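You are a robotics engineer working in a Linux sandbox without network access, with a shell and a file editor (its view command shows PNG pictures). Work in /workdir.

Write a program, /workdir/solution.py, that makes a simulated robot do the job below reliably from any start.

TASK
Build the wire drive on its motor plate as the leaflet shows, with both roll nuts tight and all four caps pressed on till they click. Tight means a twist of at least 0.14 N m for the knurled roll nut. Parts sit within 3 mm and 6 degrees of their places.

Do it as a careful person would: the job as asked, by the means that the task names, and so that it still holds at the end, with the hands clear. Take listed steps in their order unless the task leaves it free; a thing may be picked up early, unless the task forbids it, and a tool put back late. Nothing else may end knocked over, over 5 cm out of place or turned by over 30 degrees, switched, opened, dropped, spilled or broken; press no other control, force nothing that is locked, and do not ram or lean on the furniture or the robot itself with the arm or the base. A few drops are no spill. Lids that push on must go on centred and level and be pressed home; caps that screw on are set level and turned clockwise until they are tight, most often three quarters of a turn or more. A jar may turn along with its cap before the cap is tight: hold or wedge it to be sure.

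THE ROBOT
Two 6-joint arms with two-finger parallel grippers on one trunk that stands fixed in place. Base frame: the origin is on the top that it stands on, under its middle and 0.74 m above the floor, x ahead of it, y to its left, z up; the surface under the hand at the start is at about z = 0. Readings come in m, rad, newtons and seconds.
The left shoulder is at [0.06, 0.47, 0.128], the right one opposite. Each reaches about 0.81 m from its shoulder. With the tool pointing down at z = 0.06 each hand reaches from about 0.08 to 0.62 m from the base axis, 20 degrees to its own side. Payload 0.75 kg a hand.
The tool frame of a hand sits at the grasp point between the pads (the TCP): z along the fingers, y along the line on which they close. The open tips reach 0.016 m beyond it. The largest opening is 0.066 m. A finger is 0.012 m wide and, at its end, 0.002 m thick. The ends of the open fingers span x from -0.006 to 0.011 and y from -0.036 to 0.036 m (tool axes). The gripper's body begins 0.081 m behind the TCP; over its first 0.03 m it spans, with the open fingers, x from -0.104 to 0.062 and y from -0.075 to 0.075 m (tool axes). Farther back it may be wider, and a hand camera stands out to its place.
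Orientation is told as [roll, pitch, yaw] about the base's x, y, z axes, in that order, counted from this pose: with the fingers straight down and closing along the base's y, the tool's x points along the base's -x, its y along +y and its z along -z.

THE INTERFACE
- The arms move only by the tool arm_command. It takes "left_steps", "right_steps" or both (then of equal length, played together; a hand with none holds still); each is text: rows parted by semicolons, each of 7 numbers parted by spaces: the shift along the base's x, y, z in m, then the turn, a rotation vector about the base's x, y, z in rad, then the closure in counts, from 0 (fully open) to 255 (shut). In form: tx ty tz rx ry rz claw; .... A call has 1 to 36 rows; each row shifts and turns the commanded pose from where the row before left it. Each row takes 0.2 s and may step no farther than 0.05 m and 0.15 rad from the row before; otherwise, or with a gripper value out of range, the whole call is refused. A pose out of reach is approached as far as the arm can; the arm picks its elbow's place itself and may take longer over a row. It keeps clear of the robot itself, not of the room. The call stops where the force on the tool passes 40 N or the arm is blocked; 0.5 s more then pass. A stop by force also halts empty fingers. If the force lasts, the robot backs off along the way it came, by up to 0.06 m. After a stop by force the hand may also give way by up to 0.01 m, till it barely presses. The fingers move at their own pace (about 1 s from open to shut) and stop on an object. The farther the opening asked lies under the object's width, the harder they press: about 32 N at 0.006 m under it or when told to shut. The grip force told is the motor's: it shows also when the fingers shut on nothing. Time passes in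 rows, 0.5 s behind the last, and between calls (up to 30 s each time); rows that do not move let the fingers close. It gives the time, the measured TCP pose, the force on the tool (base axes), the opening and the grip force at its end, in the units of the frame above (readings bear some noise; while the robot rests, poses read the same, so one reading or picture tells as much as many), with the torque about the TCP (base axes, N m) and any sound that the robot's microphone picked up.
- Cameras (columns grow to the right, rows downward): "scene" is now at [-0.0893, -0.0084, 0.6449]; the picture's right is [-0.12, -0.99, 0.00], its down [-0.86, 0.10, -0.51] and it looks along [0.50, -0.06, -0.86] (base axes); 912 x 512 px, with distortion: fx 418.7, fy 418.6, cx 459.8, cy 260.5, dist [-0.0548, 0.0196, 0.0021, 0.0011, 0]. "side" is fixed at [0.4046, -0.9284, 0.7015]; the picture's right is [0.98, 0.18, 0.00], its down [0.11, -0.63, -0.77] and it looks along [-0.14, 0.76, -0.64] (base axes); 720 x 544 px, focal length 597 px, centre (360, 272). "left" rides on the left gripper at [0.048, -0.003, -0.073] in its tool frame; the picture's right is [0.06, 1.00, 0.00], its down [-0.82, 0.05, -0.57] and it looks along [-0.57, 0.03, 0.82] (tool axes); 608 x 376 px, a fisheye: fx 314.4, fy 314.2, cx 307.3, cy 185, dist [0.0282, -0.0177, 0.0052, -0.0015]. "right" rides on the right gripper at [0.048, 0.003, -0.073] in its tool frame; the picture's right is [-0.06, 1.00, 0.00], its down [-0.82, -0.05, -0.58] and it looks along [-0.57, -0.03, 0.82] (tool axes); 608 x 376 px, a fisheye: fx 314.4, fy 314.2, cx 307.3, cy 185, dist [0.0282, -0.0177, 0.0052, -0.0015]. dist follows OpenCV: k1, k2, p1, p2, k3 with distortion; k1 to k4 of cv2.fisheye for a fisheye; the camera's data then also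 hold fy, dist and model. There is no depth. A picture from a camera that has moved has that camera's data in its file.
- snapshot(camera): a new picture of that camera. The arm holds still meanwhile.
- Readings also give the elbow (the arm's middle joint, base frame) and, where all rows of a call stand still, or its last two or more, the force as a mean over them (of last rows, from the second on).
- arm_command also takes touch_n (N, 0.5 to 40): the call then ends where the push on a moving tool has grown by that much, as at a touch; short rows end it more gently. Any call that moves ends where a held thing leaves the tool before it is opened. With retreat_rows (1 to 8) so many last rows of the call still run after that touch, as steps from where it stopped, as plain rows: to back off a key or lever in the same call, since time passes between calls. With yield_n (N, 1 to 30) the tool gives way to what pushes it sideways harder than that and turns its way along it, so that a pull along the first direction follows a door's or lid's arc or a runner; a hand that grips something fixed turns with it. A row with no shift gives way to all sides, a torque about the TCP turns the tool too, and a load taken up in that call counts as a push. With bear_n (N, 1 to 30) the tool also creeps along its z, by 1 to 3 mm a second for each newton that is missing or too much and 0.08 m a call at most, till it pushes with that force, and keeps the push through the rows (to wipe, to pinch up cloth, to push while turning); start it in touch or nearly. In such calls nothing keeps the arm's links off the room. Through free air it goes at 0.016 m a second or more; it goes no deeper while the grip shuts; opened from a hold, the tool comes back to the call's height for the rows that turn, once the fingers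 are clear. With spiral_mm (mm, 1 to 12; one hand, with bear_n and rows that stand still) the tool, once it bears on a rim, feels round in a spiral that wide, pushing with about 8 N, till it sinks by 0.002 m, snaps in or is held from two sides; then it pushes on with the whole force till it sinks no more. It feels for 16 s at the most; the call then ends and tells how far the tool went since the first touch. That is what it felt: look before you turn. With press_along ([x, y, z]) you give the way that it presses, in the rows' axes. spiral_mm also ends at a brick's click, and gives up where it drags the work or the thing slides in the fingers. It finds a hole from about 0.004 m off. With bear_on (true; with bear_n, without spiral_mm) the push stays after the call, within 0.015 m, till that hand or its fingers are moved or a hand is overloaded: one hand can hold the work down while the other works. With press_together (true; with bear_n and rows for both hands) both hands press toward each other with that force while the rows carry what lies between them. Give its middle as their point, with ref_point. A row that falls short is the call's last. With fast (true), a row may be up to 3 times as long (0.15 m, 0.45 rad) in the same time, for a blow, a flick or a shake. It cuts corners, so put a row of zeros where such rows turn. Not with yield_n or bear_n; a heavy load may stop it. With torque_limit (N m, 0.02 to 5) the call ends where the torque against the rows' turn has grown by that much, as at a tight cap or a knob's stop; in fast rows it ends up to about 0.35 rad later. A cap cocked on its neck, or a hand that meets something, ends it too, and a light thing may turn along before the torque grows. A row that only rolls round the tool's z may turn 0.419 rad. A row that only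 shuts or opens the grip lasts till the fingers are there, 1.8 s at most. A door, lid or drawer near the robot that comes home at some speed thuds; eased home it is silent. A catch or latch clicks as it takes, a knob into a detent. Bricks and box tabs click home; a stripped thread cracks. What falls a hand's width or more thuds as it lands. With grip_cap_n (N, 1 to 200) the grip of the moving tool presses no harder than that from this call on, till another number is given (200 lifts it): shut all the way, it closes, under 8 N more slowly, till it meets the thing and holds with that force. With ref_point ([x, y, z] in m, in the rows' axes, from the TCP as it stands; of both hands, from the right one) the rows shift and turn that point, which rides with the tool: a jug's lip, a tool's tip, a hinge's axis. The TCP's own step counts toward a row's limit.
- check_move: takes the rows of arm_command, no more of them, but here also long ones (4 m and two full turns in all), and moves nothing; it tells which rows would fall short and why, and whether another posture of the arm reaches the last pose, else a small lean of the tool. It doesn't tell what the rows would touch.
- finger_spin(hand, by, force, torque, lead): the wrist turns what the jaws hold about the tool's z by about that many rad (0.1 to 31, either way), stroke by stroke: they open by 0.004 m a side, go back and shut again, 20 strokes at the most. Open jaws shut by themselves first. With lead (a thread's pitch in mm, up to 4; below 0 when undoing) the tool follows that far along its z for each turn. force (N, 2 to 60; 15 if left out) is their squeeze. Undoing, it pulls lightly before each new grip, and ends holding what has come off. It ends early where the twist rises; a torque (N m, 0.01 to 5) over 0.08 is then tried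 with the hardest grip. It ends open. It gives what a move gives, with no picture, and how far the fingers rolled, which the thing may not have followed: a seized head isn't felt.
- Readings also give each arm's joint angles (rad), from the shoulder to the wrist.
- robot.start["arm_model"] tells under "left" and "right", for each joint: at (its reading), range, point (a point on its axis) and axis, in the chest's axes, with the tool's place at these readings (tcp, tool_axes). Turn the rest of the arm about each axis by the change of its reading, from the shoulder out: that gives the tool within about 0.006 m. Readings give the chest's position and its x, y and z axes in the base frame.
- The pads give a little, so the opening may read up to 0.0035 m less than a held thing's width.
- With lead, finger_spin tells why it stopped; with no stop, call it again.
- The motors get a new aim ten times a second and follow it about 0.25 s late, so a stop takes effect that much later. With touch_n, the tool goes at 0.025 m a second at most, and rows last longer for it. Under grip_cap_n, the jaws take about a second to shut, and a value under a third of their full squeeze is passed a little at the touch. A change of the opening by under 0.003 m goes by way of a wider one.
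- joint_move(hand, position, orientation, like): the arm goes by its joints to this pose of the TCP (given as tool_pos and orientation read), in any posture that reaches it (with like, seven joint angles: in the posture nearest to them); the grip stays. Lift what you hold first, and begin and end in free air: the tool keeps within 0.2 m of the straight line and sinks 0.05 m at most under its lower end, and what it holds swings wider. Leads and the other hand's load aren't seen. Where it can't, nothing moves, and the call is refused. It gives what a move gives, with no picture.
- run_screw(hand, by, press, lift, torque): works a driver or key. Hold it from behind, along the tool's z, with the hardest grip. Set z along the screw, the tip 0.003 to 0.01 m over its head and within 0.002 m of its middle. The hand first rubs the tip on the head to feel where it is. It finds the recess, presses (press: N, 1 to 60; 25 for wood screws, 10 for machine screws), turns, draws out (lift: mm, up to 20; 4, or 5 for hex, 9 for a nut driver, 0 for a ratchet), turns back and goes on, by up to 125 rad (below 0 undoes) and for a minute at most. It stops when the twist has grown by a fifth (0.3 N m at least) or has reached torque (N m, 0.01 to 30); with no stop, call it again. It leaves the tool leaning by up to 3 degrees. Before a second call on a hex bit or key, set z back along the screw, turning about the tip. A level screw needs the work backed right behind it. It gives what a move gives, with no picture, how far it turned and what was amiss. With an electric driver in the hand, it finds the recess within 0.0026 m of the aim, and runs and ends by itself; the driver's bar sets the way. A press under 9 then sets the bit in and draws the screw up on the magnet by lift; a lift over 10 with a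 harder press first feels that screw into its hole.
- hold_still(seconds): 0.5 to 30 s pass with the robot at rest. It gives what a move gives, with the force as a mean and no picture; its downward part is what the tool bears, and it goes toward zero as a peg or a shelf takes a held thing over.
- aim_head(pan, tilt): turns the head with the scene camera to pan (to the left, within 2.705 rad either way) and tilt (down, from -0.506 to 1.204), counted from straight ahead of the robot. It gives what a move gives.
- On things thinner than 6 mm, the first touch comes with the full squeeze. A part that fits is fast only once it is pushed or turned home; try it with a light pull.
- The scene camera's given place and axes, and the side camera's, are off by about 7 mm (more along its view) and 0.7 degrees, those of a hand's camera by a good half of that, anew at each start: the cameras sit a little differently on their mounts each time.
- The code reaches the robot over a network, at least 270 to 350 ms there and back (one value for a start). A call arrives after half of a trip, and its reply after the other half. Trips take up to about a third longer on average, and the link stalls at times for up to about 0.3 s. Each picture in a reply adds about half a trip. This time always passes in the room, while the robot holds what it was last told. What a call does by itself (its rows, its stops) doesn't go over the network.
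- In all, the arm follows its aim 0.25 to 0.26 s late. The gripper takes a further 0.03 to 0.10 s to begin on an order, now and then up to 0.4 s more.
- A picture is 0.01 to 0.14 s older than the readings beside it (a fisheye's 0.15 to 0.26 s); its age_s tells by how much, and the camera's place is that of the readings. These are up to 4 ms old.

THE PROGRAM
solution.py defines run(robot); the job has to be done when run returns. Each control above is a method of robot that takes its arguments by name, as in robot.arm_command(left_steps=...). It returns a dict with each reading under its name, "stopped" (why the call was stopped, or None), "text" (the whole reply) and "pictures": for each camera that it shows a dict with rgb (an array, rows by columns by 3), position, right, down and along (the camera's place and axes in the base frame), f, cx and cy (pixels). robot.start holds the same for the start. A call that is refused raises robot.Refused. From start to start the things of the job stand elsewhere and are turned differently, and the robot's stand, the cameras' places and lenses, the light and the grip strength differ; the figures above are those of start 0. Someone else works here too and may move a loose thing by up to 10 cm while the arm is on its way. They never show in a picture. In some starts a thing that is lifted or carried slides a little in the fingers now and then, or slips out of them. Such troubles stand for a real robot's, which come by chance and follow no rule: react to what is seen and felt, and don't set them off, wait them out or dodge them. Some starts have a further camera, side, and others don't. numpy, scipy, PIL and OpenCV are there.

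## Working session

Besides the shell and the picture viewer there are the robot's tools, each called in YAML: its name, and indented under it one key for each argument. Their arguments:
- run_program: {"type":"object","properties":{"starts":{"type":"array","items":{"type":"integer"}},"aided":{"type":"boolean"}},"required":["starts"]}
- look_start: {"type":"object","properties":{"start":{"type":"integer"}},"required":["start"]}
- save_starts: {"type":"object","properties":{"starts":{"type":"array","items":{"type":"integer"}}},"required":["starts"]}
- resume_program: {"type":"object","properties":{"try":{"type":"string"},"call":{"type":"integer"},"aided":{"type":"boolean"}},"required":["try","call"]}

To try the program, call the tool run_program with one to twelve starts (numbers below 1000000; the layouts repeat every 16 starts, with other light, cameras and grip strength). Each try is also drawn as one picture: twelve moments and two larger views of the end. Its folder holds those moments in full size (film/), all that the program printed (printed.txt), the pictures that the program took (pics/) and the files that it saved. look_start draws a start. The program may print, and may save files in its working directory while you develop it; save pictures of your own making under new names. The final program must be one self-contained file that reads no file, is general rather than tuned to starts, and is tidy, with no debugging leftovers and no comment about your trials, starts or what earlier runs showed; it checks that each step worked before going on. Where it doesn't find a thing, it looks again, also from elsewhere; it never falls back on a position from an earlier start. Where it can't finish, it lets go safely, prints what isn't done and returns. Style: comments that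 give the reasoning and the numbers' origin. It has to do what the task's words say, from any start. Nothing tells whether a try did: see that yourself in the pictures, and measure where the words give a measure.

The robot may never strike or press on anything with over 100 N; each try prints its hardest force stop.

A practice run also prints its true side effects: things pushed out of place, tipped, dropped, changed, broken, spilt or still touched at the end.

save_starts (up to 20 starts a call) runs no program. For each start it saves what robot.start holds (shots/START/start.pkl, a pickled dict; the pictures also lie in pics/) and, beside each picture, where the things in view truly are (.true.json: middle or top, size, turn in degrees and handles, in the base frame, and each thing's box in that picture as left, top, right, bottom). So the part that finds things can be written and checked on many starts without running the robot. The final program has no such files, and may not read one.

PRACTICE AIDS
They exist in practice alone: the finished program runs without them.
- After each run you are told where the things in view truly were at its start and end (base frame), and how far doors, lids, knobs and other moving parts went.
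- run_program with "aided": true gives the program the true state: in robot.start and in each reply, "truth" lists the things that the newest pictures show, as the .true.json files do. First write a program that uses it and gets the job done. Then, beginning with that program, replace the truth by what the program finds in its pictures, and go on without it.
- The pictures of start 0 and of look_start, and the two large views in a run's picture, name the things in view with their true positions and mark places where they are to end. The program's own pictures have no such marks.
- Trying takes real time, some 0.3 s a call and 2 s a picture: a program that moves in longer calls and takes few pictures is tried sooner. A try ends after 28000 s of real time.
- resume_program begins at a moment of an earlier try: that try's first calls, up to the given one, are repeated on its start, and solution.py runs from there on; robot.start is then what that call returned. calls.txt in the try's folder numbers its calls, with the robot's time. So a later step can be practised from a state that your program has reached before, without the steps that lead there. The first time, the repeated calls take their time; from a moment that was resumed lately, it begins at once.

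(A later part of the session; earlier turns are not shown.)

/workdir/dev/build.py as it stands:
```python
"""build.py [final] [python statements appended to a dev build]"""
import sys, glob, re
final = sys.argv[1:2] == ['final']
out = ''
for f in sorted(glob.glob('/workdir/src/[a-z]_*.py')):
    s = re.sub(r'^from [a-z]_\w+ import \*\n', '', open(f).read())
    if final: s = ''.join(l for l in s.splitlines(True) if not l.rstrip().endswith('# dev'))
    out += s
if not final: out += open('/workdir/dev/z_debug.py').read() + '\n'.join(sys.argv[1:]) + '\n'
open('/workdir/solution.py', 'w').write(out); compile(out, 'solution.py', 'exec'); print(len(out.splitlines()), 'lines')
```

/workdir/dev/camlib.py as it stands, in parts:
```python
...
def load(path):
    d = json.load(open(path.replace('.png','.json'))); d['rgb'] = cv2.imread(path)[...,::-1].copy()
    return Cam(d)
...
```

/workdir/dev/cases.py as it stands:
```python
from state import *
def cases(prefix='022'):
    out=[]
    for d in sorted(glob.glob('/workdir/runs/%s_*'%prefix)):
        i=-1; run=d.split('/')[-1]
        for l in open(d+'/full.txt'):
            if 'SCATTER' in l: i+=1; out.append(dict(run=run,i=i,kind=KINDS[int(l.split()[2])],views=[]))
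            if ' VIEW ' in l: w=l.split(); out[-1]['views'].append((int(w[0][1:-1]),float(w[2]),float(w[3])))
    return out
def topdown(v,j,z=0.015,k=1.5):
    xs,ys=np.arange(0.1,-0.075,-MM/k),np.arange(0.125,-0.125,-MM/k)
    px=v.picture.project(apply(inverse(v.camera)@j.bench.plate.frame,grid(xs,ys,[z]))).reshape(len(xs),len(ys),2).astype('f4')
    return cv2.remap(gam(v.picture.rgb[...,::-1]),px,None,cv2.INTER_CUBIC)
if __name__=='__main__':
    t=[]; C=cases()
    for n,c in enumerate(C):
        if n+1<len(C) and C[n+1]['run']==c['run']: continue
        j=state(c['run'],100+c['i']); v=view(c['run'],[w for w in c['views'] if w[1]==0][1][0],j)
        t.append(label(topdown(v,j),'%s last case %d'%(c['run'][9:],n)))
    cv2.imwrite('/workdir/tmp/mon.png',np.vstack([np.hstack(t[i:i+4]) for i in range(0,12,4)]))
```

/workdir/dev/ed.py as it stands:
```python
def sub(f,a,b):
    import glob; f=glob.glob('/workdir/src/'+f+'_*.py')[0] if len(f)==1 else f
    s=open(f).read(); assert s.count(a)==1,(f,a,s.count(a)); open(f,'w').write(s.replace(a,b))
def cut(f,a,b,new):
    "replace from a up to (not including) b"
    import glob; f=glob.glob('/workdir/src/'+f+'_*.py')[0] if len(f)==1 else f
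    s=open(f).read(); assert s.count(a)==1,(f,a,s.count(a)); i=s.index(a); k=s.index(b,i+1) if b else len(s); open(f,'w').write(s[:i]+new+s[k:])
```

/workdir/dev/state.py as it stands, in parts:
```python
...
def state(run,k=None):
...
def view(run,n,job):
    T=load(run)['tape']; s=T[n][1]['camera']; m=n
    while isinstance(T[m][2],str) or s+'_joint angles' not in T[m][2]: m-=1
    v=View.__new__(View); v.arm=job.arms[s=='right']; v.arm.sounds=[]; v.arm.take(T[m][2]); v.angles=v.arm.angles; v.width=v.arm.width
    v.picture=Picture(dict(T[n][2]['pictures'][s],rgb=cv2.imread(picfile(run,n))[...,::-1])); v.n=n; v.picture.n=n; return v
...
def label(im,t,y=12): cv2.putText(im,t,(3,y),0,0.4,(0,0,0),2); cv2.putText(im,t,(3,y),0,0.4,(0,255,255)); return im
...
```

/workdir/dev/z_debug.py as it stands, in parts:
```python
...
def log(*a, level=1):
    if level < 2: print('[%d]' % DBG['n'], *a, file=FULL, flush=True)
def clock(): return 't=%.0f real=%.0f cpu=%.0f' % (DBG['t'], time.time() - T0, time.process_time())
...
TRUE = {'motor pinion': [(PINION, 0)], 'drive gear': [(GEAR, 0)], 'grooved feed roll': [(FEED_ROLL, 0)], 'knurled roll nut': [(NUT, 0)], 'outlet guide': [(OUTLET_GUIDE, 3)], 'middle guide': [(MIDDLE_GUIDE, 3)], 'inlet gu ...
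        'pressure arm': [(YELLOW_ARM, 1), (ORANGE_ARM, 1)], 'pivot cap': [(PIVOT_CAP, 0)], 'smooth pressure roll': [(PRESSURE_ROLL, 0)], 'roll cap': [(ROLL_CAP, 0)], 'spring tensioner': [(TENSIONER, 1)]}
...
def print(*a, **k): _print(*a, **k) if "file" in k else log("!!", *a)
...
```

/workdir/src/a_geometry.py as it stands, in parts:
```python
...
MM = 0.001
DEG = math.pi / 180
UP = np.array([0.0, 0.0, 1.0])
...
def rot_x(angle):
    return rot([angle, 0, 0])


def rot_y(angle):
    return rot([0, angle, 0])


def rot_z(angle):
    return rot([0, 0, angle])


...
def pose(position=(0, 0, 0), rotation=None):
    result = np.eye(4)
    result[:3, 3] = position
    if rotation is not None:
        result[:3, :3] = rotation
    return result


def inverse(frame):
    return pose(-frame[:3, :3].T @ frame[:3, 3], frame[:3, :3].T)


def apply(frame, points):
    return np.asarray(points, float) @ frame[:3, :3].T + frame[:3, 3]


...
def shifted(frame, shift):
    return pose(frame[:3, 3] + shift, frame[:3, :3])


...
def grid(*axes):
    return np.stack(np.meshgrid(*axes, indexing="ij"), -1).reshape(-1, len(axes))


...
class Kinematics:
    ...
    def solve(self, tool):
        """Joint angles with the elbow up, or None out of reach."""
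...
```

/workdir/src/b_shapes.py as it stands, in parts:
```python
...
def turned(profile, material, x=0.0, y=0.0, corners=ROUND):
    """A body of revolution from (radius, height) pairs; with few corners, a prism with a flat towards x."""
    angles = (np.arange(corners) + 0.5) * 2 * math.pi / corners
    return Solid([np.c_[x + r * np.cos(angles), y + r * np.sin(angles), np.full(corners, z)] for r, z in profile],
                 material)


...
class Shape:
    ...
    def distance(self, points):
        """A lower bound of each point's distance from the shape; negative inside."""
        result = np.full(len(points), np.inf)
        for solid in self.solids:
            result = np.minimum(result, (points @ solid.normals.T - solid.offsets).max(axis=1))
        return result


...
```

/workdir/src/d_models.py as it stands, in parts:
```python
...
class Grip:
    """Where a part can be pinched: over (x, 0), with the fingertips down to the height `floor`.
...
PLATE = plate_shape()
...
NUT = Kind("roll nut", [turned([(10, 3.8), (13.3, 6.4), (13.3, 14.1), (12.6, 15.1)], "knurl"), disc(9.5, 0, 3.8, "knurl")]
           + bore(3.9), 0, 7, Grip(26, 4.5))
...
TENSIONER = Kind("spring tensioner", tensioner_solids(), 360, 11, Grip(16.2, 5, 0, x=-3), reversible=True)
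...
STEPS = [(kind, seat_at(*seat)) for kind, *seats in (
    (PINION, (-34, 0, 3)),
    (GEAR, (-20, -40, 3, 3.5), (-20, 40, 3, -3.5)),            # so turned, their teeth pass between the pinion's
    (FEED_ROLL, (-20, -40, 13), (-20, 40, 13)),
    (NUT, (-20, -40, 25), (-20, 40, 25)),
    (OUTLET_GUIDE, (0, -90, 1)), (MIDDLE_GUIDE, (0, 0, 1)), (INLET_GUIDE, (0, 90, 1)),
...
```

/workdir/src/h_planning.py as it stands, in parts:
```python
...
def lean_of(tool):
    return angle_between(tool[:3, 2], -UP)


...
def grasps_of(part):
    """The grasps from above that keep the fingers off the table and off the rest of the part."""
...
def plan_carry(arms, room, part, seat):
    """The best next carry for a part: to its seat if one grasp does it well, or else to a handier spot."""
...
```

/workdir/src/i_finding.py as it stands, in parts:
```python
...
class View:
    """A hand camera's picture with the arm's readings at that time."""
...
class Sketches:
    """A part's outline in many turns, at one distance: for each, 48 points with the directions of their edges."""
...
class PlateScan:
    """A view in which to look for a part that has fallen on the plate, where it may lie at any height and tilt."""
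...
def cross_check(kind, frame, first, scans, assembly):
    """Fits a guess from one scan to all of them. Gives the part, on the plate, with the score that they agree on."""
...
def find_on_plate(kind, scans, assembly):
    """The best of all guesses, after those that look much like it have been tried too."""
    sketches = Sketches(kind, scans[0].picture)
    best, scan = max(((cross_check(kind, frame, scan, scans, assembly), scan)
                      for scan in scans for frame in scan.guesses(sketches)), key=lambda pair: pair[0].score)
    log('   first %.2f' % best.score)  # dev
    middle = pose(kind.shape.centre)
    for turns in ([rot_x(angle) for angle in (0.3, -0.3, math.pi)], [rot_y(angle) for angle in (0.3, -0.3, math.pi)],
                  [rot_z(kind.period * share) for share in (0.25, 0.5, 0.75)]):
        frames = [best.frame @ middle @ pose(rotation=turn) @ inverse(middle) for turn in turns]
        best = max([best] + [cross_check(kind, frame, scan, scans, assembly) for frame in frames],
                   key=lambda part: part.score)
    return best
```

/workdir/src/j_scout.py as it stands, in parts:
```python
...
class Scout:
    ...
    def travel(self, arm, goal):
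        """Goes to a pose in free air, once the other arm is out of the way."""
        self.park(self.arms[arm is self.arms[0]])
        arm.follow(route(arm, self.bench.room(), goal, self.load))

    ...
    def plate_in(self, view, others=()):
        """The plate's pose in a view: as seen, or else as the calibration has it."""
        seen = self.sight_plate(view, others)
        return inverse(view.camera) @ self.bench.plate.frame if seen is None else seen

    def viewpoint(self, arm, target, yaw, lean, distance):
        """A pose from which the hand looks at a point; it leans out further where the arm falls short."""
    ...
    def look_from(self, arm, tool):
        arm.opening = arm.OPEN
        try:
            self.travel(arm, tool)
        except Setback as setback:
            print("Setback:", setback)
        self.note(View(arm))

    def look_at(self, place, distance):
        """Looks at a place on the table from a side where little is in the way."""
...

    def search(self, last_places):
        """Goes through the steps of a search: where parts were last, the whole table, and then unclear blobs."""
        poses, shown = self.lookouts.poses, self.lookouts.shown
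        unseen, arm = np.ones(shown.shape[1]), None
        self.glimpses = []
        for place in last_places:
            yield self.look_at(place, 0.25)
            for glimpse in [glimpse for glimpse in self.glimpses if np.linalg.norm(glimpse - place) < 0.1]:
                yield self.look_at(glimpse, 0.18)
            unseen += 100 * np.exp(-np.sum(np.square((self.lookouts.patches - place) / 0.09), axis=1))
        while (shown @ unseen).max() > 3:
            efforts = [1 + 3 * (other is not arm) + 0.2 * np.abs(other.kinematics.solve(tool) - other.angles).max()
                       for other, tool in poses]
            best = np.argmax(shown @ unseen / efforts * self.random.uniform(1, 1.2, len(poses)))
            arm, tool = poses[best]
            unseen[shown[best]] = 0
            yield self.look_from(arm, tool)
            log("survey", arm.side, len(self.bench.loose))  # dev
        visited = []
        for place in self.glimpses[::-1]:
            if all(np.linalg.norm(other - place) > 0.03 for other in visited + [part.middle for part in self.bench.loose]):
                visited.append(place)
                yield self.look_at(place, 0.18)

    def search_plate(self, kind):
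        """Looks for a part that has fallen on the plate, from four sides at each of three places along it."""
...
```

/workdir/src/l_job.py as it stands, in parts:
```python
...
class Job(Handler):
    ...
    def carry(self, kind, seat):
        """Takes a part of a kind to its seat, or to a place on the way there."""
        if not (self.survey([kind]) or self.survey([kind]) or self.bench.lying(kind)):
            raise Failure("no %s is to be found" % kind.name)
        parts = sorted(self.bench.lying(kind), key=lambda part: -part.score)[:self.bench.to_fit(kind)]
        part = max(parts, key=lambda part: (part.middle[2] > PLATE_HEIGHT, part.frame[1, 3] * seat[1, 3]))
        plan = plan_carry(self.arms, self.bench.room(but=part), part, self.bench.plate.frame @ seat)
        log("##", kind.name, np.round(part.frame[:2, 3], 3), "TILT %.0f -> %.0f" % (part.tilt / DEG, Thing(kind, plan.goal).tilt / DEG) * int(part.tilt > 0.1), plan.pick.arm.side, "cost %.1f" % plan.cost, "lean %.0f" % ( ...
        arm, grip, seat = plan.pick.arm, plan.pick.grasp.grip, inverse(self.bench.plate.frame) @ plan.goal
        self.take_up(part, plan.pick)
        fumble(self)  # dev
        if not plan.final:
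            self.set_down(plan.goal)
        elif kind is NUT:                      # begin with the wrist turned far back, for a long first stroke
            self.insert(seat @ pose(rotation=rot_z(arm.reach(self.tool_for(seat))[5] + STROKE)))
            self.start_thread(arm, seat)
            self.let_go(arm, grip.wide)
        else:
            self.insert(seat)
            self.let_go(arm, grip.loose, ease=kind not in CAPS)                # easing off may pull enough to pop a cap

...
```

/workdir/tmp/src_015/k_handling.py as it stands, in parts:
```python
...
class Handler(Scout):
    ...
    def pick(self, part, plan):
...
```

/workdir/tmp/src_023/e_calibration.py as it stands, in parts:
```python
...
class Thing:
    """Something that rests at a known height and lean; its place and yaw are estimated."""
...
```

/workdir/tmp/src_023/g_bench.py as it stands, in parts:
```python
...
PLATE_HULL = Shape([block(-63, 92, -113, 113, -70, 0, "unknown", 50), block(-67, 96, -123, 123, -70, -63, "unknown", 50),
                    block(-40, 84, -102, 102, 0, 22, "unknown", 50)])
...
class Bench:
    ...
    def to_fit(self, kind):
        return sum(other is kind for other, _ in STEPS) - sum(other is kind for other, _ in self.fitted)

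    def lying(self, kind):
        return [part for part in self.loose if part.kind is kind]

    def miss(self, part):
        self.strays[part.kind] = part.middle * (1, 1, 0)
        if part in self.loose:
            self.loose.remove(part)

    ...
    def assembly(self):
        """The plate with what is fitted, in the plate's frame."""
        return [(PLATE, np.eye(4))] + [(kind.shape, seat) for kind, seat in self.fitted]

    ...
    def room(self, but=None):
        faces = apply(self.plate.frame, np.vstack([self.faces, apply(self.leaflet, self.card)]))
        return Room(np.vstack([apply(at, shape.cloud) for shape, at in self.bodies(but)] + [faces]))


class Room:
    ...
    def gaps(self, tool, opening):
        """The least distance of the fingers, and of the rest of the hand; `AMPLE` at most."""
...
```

```bash
cd /workdir && cp -r src tmp/src_025; cat dev/state.py | head -50; cat dev/mon.py; grep -n "TENSIONER = " -B3 -A22 src/d_models.py; grep -n "class Grip" -A22 src/d_models.py; ls runs/025_start67/pics | tail -4
```

```text
from see import *
import l_job as J
from l_job import *
class Upk(pickle.Unpickler):
    def persistent_load(s,k): return None if k=='robot' else KINDS[int(k[1:])] if k[0]=='K' else getattr(J,k[1:])
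def state(run,k=None):
    if k is None: k=max(int(f.split('state')[-1][:-4]) for f in glob.glob(f'/workdir/runs/{run}/state*.pkl'))
    j=Upk(open(f'/workdir/runs/{run}/state{k}.pkl','rb')).load()[0]
    if len(j.arms[0].errors)==12:
        for a in j.arms: a.errors=np.r_[a.errors,np.zeros(5)]; a.shunned=[]
        j.calibration.solve()
    if abs(j.bench.leaflet[2,3])<0.03:
        T=load(run)['tape']; n=[i for i,t in enumerate(T) if t[0]=='snapshot' and t[1]['camera']=='scene'][-1]
        P=Picture(dict(T[n][2]['pictures']['scene'],rgb=cv2.imread(picfile(run,n))[...,::-1])); j.bench.leaflet=find_leaflet(P,find_plate(P).frame); j.bench.robot_bodies=Bench(j.arms).robot_bodies
    B=Bench(j.arms); j.bench.__dict__.update(feet=B.feet,soles=B.soles,robot_bodies=B.robot_bodies); j.bench.__dict__.setdefault("strays",{}); return j
def view(run,n,job):
    T=load(run)['tape']; s=T[n][1]['camera']; m=n
    while isinstance(T[m][2],str) or s+'_joint angles' not in T[m][2]: m-=1
    v=View.__new__(View); v.arm=job.arms[s=='right']; v.arm.sounds=[]; v.arm.take(T[m][2]); v.angles=v.arm.angles; v.width=v.arm.width
    v.picture=Picture(dict(T[n][2]['pictures'][s],rgb=cv2.imread(picfile(run,n))[...,::-1])); v.n=n; v.picture.n=n; return v
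def truth(run,n):
    t=load(run)['tape'][n][2].get('truth') or []; return [u for u in (t['things'] if isinstance(t,dict) else t) if 'centre' in u]
def crop(v,p,r,size=250,fit=None):
    X=apply(inverse(v.camera),p); c=v.picture.project(X); k=size/(2*r*v.picture.focal[0]/np.linalg.norm(X))
    M=np.array([[-k,0,size/2+k*c[0]],[0,-k,size/2+k*c[1]]]); im=cv2.warpAffine(gam(v.picture.rgb[...,::-1]),M,(size,size),flags=cv2.INTER_CUBIC)
    if fit is not None and hasattr(fit,'outline'):
        for q,ok in zip(v.picture.project(apply(fit.frame,fit.outline.points)),fit.found>0.4): cv2.circle(im,tuple(int(a) for a in np.rint((M[:,:2]@q+M[:,2])*16)),10,(0,255,0) if ok else (255,0,255),-1,cv2.LINE_AA,4)
    return im
def label(im,t,y=12): cv2.putText(im,t,(3,y),0,0.4,(0,0,0),2); cv2.putText(im,t,(3,y),0,0.4,(0,255,255)); return im
import builtins
builtins.log=lambda *a,**k:None; builtins.show=lambda *a,**k:None; builtins.tell_held=lambda *a:None
"mon.py RUN n... [crop=x0,y0,x1,y1] [z=2] [w=3]: montage of program pictures"
import sys,glob,cv2,numpy as np
o=dict(a.split('=') for a in sys.argv[2:] if '=' in a); x0,y0,x1,y1=map(int,o.get('crop','0,0,608,376').split(',')); z=float(o.get('z',1)); w=int(o.get('w',3))
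t=[]
for n in [a for a in sys.argv[2:] if '=' not in a]:
    run=sys.argv[1]
    if ':' in n: s,n=n.split(':'); run=run+'_start'+s
    im=cv2.imread(glob.glob('/workdir/runs/%s/pics/%03d_*.png'%(run,int(n)))[0])[y0:y1,x0:x1]; im=cv2.resize(im,None,fx=z,fy=z,interpolation=cv2.INTER_CUBIC if z>1 else cv2.INTER_AREA)
    cv2.putText(im,run.split('start')[1]+':'+n,(4,16),0,0.5,(0,255,255),1); t.append(im)
while len(t)%w: t.append(0*t[0])
cv2.imwrite('/workdir/tmp/mon.png',np.vstack([np.hstack(t[i:i+w]) for i in range(0,len(t),w)]))
155-                                       disc(9, 9, 12.04, "steel"), disc(5.6, 9, 12.06, "hole")], 0, 20, Grip(36, 2),
156-                     reversible=True)
157-ROLL_CAP = Kind("roll cap", [turned([(9.9, 0), (9.9, 11), (7.9, 13.2)], "green")] + bore(5.3), 0, 8, Grip(20, 2))
158:TENSIONER = Kind("spring tensioner", tensioner_solids(), 360, 11, Grip(16.2, 5, 0, x=-3), reversible=True)
159-CAPS = PIVOT_CAP, ROLL_CAP
160-
161-
162-def seat_at(x, y, z, yaw=0.0):
163-    return pose(np.array([x, y, z]) * MM, rot_z(yaw * DEG))
164-
165-
166-# The leaflet's steps 2 to 11, each part with its seat on the plate.
167-STEPS = [(kind, seat_at(*seat)) for kind, *seats in (
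168-    (PINION, (-34, 0, 3)),
169-    (GEAR, (-20, -40, 3, 3.5), (-20, 40, 3, -3.5)),            # so turned, their teeth pass between the pinion's
170-    (FEED_ROLL, (-20, -40, 13), (-20, 40, 13)),
171-    (NUT, (-20, -40, 25), (-20, 40, 25)),
172-    (OUTLET_GUIDE, (0, -90, 1)), (MIDDLE_GUIDE, (0, 0, 1)), (INLET_GUIDE, (0, 90, 1)),
173-    (YELLOW_ARM, (60, -20, 3)), (ORANGE_ARM, (60, 20, 3)),
174-    (PIVOT_CAP, (60, -20, 25), (60, 20, 25)),
175-    (PRESSURE_ROLL, (19, -40, 13), (19, 40, 13)),
176-    (ROLL_CAP, (19, -40, 25), (19, 40, 25)),
177-    (TENSIONER, (65, -84, 6), (65, 84, 6)),
178-) for seat in seats]
179-KINDS = list(dict.fromkeys(kind for kind, _ in STEPS))
180-
79:class Grip:
80-    """Where a part can be pinched: over (x, 0), with the fingertips down to the height `floor`.
81-
82-    `yaw` is that of the hand, in degrees (0 closes along the part's y; None for any), `width` what lies between.
83-    """
84-
85-    def __init__(self, width, floor, yaw=None, x=0.0, fitting=True):
86-        self.width, self.point = width * MM, np.array([x, 0, floor]) * MM
87-        self.yaws = np.arange(0, 360, 15) * DEG if yaw is None else np.array([yaw, yaw + 180]) * DEG
88-        self.wide = np.clip(width + 14, 36, 66) * MM           # the fingers come down so wide, with the part in view
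89-        self.loose = self.width + 7 * MM       # and open no wider than this where room is short
90-        self.fitting = fitting                 # firm enough to fit the part, not just to move it
91-
92-
93-class Kind:
94-    """A kind of part. Its frame is under its bore or middle, turned as the plate's when it is fitted.
95-
96-    `period` is the turn in degrees after which it looks the same (0: round), and `lead` how far above its seat
97-    it first meets its pin or socket. A `reversible` one fits as well when it has rolled over.
98-    """
99-
100-    def __init__(self, name, solids, period, lead, *grips, reversible=False):
101-        self.name, self.shape, self.grips, self.reversible = name, Shape(solids), grips, reversible
963_left.json
963_left.png
983_left.json
983_left.png
```

```bash
cd /workdir/dev && sed -n 20,78p ../src/d_models.py; sed -n 101,156p ../src/d_models.py; cat > t_d1.py <<'EOF'
from cases import *
rows=[]
for run,end in (('025_start64',925),('025_start67',1916),('025_start73',1734),('025_start68',1526)):
    j=state(run); T=load(run)['tape']; N=[n for n in range(end+1) if T[n][0]=='snapshot'][-12:]
    rows.append(np.hstack([label(topdown(view(run,n,j),j),'%s %d'%(run[9:],n)) for n in N[1::3]]))
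cv2.imwrite('/workdir/tmp/mon.png',np.vstack(rows))
EOF
python3 t_d1.py
```

```text
    def cheeks(x, y, yaw, half, inner, outer, height):
        """Two walls that face each other, each with its lead-in."""
        wall = Solid([rectangle(-half, half, inner, outer, 0), rectangle(-half, half, inner, outer, height - 2.35),
                      rectangle(-half, half, outer - 0.1, outer, height)], "black")
        return [wall.moved((x, y, 0), rot_z((yaw + turn) * DEG)) for turn in (0, 180)]

    solids = [Solid([outline(-6), outline(0)], "plate", 3.0), block(-66.1, 95.2, -122.2, 122.2, -70.5, -64.6, "base", 4.0),
              disc(9.25, 0, 3.1, "plate", -34), turned([(5.66, 0), (5.66, 19.7)], "plate", -34, corners=4),
              turned([(5.66, 19.7), (3.54, 22.2)], "steel", -34, corners=4)]
    for y in (-90, 0, 90):
        solids += cheeks(0, y, 0, 9.35, 9.5, 12.34, 8.4) + cheeks(0, y, 90, 9.5, 6.3, 9.35, 8.4)
    for side in (1, -1):
        solids += cheeks(25.9, 69 * side, 90, 3.6, 6.0, 9.7, 10.7)
        solids.append(block(19.9, 31.9, 69 * side - 3.6, 69 * side + 3.6, 0, 1.0, "black"))
        for x in (46.4, 77.4):
            solids += cheeks(x, 84 * side, 0, 3.5, 8.65, 12.2, 19.8)
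            solids.append(block(x - 3.5, x + 3.5, 84 * side - 8.65, 84 * side + 8.65, 0, 8.9, "black"))
        solids += [disc(3.15, 0, 1.2, "steel", -50.8, 100.7 * side), disc(8.4, 0, 3.1, "plate", 19, 40 * side),
                   disc(11.2, 0, 3.1, "plate", -20, 40 * side), disc(4.9, 0, 26, "plate", -20, 40 * side),
                   turned([(3.9, 26), (1.9, 30.3)], "steel", -20, 40 * side),
                   disc(9.5, 0, 3.1, "plate", 60, 20 * side), disc(3.9, 0, 28.9, "plate", 60, 20 * side),
                   turned([(3.9, 28.9), (2.05, 31.4)], "steel", 60, 20 * side)]
    return Shape(solids)


def teeth(count, root, tip, root_half, tip_half, height, material):
    tooth = Solid([[(root - 0.5, -root_half, z), (tip, -tip_half, z), (tip, tip_half, z), (root - 0.5, root_half, z)]
                   for z in (0, height)], material, 2.0)
    return [tooth.moved(rotation=rot_z(2 * math.pi * k / count)) for k in range(count)]


def bore(radius, top=None, corners=ROUND):
    """A bore's dark mouths, as plugs that stand a hair proud of the underside and, if it goes through, of the top."""
    plugs = [(-0.03, 1.2)] + ([(top - 1.2, top + 0.03)] if top else [])
    return [turned([(radius, low), (radius, high)], "hole", corners=corners) for low, high in plugs]


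def guide_solids(material, noses):
    return [block(-5.75, 5.75, -8.75, 8.75, 0, 30, material)] + [
        turned([(3.9, 8.75), (1.7, 8.75 + abs(length))], material).moved((0, 0, 18), rot_x(-math.copysign(90, length) * DEG))
        for length in noses]


def pressure_arm_solids(material, side):
    """The origin is the pivot. `side` is 1 for the arm on the left and -1 for its mirror image."""
    return [disc(8.8, 0, 21, material), *bore(4.3, 21),
            block(0, 45.6, -6.3, 6.3, 0, 8.6, material).moved(rotation=rot_z(math.atan2(20 * side, -41))),
            disc(9.3, 0, 9.3, material, -41, 20 * side),
            turned([(4.95, 9.3), (4.95, 25.8), (3.55, 28.5)], "steel", -41, 20 * side),
            block(-38.8, -29, 20 * side, 64 * side, 0, 8.6, material),
            block(-38.7, -29.1, 58 * side, 69.8 * side, 0, 20, material)]


def tensioner_solids():
    return [solid.moved((0, 0, 11), rot_y(90 * DEG)) for solid in (
        turned([(11.9, 16.85), (11.9, 33)], "red", corners=8), disc(8.1, -23.7, 16.85, "steel"),
        turned([(11.9, -27.8), (11.9, -23.7)], "steel", corners=8), disc(3.9, -33, -27.8, "steel"))]


        self.name, self.shape, self.grips, self.reversible = name, Shape(solids), grips, reversible
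        self.period, self.lead = period * DEG, lead * MM
        self.size = 0.7 * self.shape.radius    # how far its edges typically lie from its middle
        self.alone = [(self.shape, np.eye(4))]

    def resting(self, turn):
        """Its pose when it is turned so, touches the table and has its middle over the origin."""
        return pose((*-(turn @ self.shape.centre)[:2], -np.min(self.shape.corners @ turn[2])), turn)

    @cached_property
    def levers(self):
        """Its corners, counted from its centre of mass."""
        points = grid(*np.linspace(self.shape.corners.min(axis=0), self.shape.corners.max(axis=0), 25).T)
        return self.shape.corners - points[self.shape.distance(points) < 0].mean(axis=0)

    def toppled(self, ups):
        """Which of its own directions point up in the end, when it is let go on the table with `ups` pointing up."""
        for step in np.linspace(0.05, 0.001, 600):
            lever = self.levers[np.argmin(ups @ self.levers.T, axis=1)]
            ups = unit(ups + step * unit(lever - ups * np.sum(lever * ups, axis=1, keepdims=True)))
        return ups

    @cached_property
    def lies(self):
        """The poses in which it may lie after a fall, the upright one first."""
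        ups = self.toppled(unit(np.random.default_rng(0).normal(size=(400, 3))))
        bearings = np.arctan2(ups[:, 1], ups[:, 0]) * (self.period > 3)
        turns = np.array([rot_y(-tilt) @ rot_z(-bearing) for tilt, bearing in zip(angle_between(ups, UP), bearings)])
        lies = [self.resting(np.eye(3))]
        for turn in turns:
            likely = np.mean(angle_between(turn[2], turns[:, 2]) < 3 * DEG) > 0.02
            rolled_over = self.reversible and np.min(self.levers @ turn[2]) > np.min(self.levers @ UP) - 2 * MM
            if likely and not rolled_over and min(angle_between(turn[2], lie[2, :3]) for lie in lies) > 8 * DEG:
                lies.append(self.resting(turn))
        return lies


PLATE = plate_shape()
PINION = Kind("motor pinion", [disc(13.9, 0, 8.4, "black"), disc(8.3, 8.4, 23.5, "black")] + bore(5.8, 23.5, corners=4)
              + teeth(16, 13.9, 17.9, 1.63, 0.25, 8.4, "black"), 90, 19.5, Grip(16.6, 11), Grip(35.4, 1, fitting=False))
GEAR = Kind("drive gear", [disc(23.8, 0, 9.6, "steel"), disc(10, 9.6, 21.2, "steel")] + bore(5.35, 21.2)
            + teeth(26, 23.8, 27.8, 0.8, 0.4, 9.6, "steel"), 360 / 26, 27.5, Grip(20, 12), Grip(55.4, 1, fitting=False))
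FEED_ROLL = Kind("feed roll", [disc(19.7, 0, 12, "steel"), disc(18.4, 10, 12.02, "red"), disc(11.9, 10, 12.04, "steel"),
                               disc(10.3, 10, 12.06, "hole")], 0, 12, Grip(40, 2), reversible=True)
NUT = Kind("roll nut", [turned([(10, 3.8), (13.3, 6.4), (13.3, 14.1), (12.6, 15.1)], "knurl"), disc(9.5, 0, 3.8, "knurl")]
           + bore(3.9), 0, 7, Grip(26, 4.5))
GUIDE_GRIPS = Grip(12, 16, 90), Grip(18, 23, 0, fitting=False)
OUTLET_GUIDE = Kind("outlet guide", guide_solids("brass", [16]), 360, 8.5, *GUIDE_GRIPS)
MIDDLE_GUIDE = Kind("middle guide", guide_solids("blue", [7, -7]), 180, 8.5, *GUIDE_GRIPS)
INLET_GUIDE = Kind("inlet guide", guide_solids("white", [-16]), 360, 8.5, *GUIDE_GRIPS)
YELLOW_ARM = Kind("yellow pressure arm", pressure_arm_solids("yellow", -1), 360, 28.5, Grip(17.6, 10.5))
ORANGE_ARM = Kind("orange pressure arm", pressure_arm_solids("orange", 1), 360, 28.5, Grip(17.6, 10.5))
PIVOT_CAP = Kind("pivot cap", [turned([(8.5, 0), (8.5, 10.7), (6.5, 13)], "white")] + bore(4.3), 0, 8, Grip(17, 2))
PRESSURE_ROLL = Kind("pressure roll", [disc(17.85, 0, 12, "steel"), disc(14.8, 9, 12.02, "base"),
                                       disc(9, 9, 12.04, "steel"), disc(5.6, 9, 12.06, "hole")], 0, 20, Grip(36, 2),
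                     reversible=True)
```

View /workdir/tmp/mon.png

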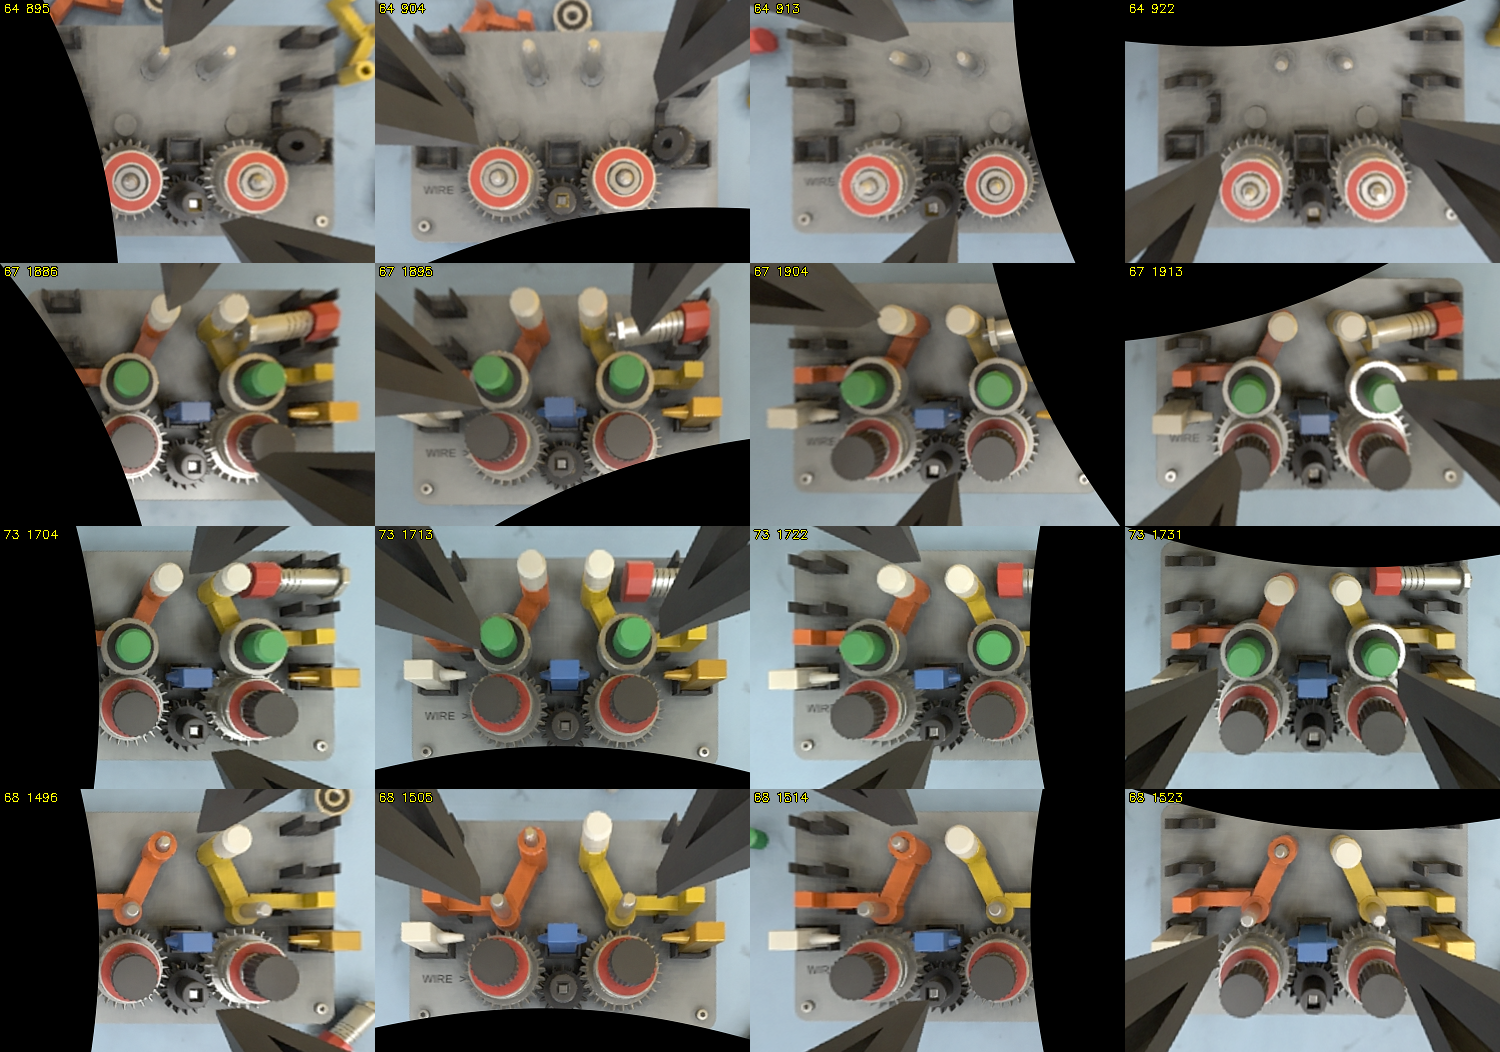

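```bash
cd /workdir/dev && cat > /tmp/e2.py <<'EOF'
from ed import *
sub('d','''    it first meets its pin or socket. A `reversible` one fits as well when it has rolled over.
''','''    it first meets its pin or socket. It fits as well after it has rolled about its x by `roll` degrees.
''')
sub('d','''*grips, reversible=False):
        self.name, self.shape, self.grips, self.reversible = name, Shape(solids), grips, reversible
        self.period, self.lead = period * DEG, lead * MM
''','''*grips, roll=360):
        self.name, self.shape, self.grips = name, Shape(solids), grips
        self.period, self.lead, self.rolls = period * DEG, lead * MM, np.arange(0, 360, roll) * DEG
''')
sub('d','''    @cached_property
    def levers(self):''','''    def turned(self, frame, turn):
        """A pose after a turn about the part's middle, in its own axes."""
        return frame @ pose(self.shape.centre, turn) @ pose(-self.shape.centre)

    @cached_property
    def levers(self):''')
sub('d','rolled_over = self.reversible and','rolled_over = len(self.rolls) > 1 and')
sub('d','Grip(40, 2), reversible=True)','Grip(40, 2), roll=180)')
sub('d','''Grip(36, 2),
                     reversible=True)''','''Grip(36, 2), roll=180)''')
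sub('d','''Grip(16.2, 5, 0, x=-3), reversible=True)''','''Grip(16.2, 5, 0, x=-3),
                 *(Grip(width, 7, 0, x, fitting=False) for width, x in ((16.2, -13), (16.2, 7), (23, 25))), roll=45)''')
cut('i','''    middle = pose(kind.shape.centre)
    for turns in''','','''    for turns in ([rot_x(angle) for angle in (0.3, -0.3, math.pi)], [rot_y(angle) for angle in (0.3, -0.3, math.pi)],
                  [rot_z(kind.period * share) for share in (0.25, 0.5, 0.75)]):
        best = max([best] + [cross_check(kind, kind.turned(best.frame, turn), scan, scans, assembly) for turn in turns],
                   key=lambda part: part.score)
    return min((Thing(kind, kind.turned(best.frame, rot_x(roll)), best.score) for roll in kind.rolls),
               key=lambda part: part.tilt)
''')
cut('j','''    def search(self, last_places):''','','''    def search_plate(self, kind, least_score):
        """Looks for a part that has fallen on the plate, from four sides at each of three places along it."""
        plate, scans = self.bench.plate, []
        arm = min(self.arms, key=lambda arm: np.linalg.norm(arm.kinematics.shoulder - plate.frame[:3, 3]))
        arm.opening = arm.OPEN
        for yaw, y in grid(np.array([-2.3, -0.8, 0.8, 2.3]) + self.random.uniform(-0.3, 0.3), [-0.07, 0, 0.07]):
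            tool = self.viewpoint(arm, apply(plate.frame, (0.015, y, 0.015)), yaw, (0, 0), Sketches.DISTANCE)
            if tool is not None:
                self.travel(arm, tool)
                view = View(arm)
                scans.append(PlateScan(view, self.plate_in(view), self.bench))
        if scans:
            part = find_on_plate(kind, scans, self.bench.assembly())
            log("ON PLATE", kind.name, "%.2f" % part.score, np.round(apply(plate.frame, part.middle), 3), "tilt %.0f" % (part.tilt / DEG), len(scans), [(t['centre'], t['tilt']) for t in DBG['last'] if kind in dict(TRUE.get(t['name'], []))], clock())  # dev
            if part.score > least_score:
                self.bench.loose.append(Thing(kind, plate.frame @ part.frame, part.score))

    def search(self, strays):
        """Goes through the steps of a search: where parts were last, the whole table, unclear blobs, and the plate."""
        poses, shown = self.lookouts.poses, self.lookouts.shown
        unseen, arm = np.ones(shown.shape[1]), None
        self.glimpses = []
        for kind, place in strays.items():
            yield self.look_at(place, 0.25)
            for glimpse in [glimpse for glimpse in self.glimpses if np.linalg.norm(glimpse - place) < 0.1]:
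                yield self.look_at(glimpse, 0.18)
            if PLATE_HULL.distance(apply(inverse(self.bench.plate.frame), [place]))[0] < 0.01:
                yield self.search_plate(kind, 0.5)             # most parts score over that, and mere clutter under 0.3
            unseen += 100 * np.exp(-np.sum(np.square((self.lookouts.patches - place) / 0.09), axis=1))
        while (shown @ unseen).max() > 3:
            efforts = [1 + 3 * (other is not arm) + 0.2 * np.abs(other.kinematics.solve(tool) - other.angles).max()
                       for other, tool in poses]
            best = np.argmax(shown @ unseen / efforts * self.random.uniform(1, 1.2, len(poses)))
            arm, tool = poses[best]
            unseen[shown[best]] = 0
            yield self.look_from(arm, tool)
            log("survey", arm.side, len(self.bench.loose))  # dev
        visited = []
        for place in self.glimpses[::-1]:
            if all(np.linalg.norm(other - place) > 0.03 for other in visited + [part.middle for part in self.bench.loose]):
                visited.append(place)
                yield self.look_at(place, 0.18)
        for kind in strays:
            yield self.search_plate(kind, 0.3)

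    def survey(self, kinds):
        """Searches till all parts of these kinds are known. False if they are not by the end."""
        def done():
            return all(len(self.bench.lying(kind)) >= self.bench.to_fit(kind) for kind in kinds)

        strays = {kind: place for kind, place in self.bench.strays.items() if kind in kinds}
        return done() or any(done() for _ in self.search(strays))
''')
sub('l','''        plan = plan_carry(self.arms, self.bench.room(but=part), part, self.bench.plate.frame @ seat)
''','''        try:
            plan = plan_carry(self.arms, self.bench.room(but=part), part, self.bench.plate.frame @ seat)
        except Setback:
            self.bench.miss(part)              # another look may show that it lies more handily
            raise
''')
EOF
PYTHONPATH=. python3 /tmp/e2.py && grep -n reversible ../src/*.py; cat > t_d2.py <<'EOF'
from cases import *
import time
run,end,kind=[('025_start64',925,NUT),('025_start67',1916,TENSIONER),('025_start73',1734,TENSIONER)][int(sys.argv[1])]
j=state(run); T=load(run)['tape']; N=[n for n in range(end+1) if T[n][0]=='snapshot'][-12:]
S=[]
for n in N:
    v=view(run,n,j); S.append(PlateScan(v,j.plate_in(v),j.bench))
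print(PLATE_HULL.distance(apply(inverse(j.bench.plate.frame), [j.bench.plate.frame[:3,3]*(1,1,0)])))
r=find_on_plate(kind,S,j.bench.assembly()); print(run,'%.2f'%r.score,np.round(r.middle*1e3),r.tilt/DEG)
part=Thing(kind,j.bench.plate.frame@r.frame); seat=STEPS[len(j.bench.fitted)][1]
try: p=plan_carry(j.arms,j.bench.room(),part,j.bench.plate.frame@seat); o='pick %.1f x %s least %.1f lean %.0f -> tilt %.0f final %s'%(p.pick.cost,p.pick.grasp.grip.point,p.pick.least*1e3,lean_of(part.frame@p.pick.grasp.frame)/DEG,Thing(part.kind,p.goal).tilt/DEG,p.final)
except Setback as e: o=str(e)
print(o)
EOF
(python3 t_d2.py 1; python3 t_d2.py 0) & python3 t_d2.py 2; wait
```

```text
[-0.001]
025_start67 0.65 [ 58. -62.  14.] 21.182698201963063
no hand can get at the spring tensioner
[-0.001]
025_start73 0.67 [ 65. -74.  10.] 1.2203673071121117
pick 11.0 x [0.025 0.    0.007] least 0.5 lean 1 -> tilt 0 final False
[-0.001]
025_start64 0.41 [  4. -70.  14.] 29.226136220410265
pick 2.5 x [0.    0.    0.005] least 2.0 lean 10 -> tilt 0 final False
```

```bash
cd /workdir/dev && python3 -c "
from ed import *
sub('d','roll=45)','roll=15)')" && cat >> t_d2.py <<'EOF'
room=j.bench.room()
for g in grasps_of(part):
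    t=part.frame@g.frame
    if abs(g.lean)<0.2 and 'no hand' in o: print(g.grip.point,round(g.lean,2),np.round(np.min([room.gaps(shifted(t, r * UP), g.grip.loose) for r in (0, 0.015, 0.04)], axis=0)*1e3,1))
EOF
python3 t_d2.py 1
```

```text
[-0.001]
025_start67 0.65 [ 58. -62.  14.] 7.031738814982886
pick 25.4 x [-0.013  0.     0.007] least -2.0 lean 25 -> tilt 0 final False
```

```bash
cd /workdir && python3 dev/build.py final && python3 dev/lint.py && cp solution.py tmp/final_026.py && cp -r src tmp/src_026
```

```text
2489 lines
unused ['run']
self.? []
long [694]
```

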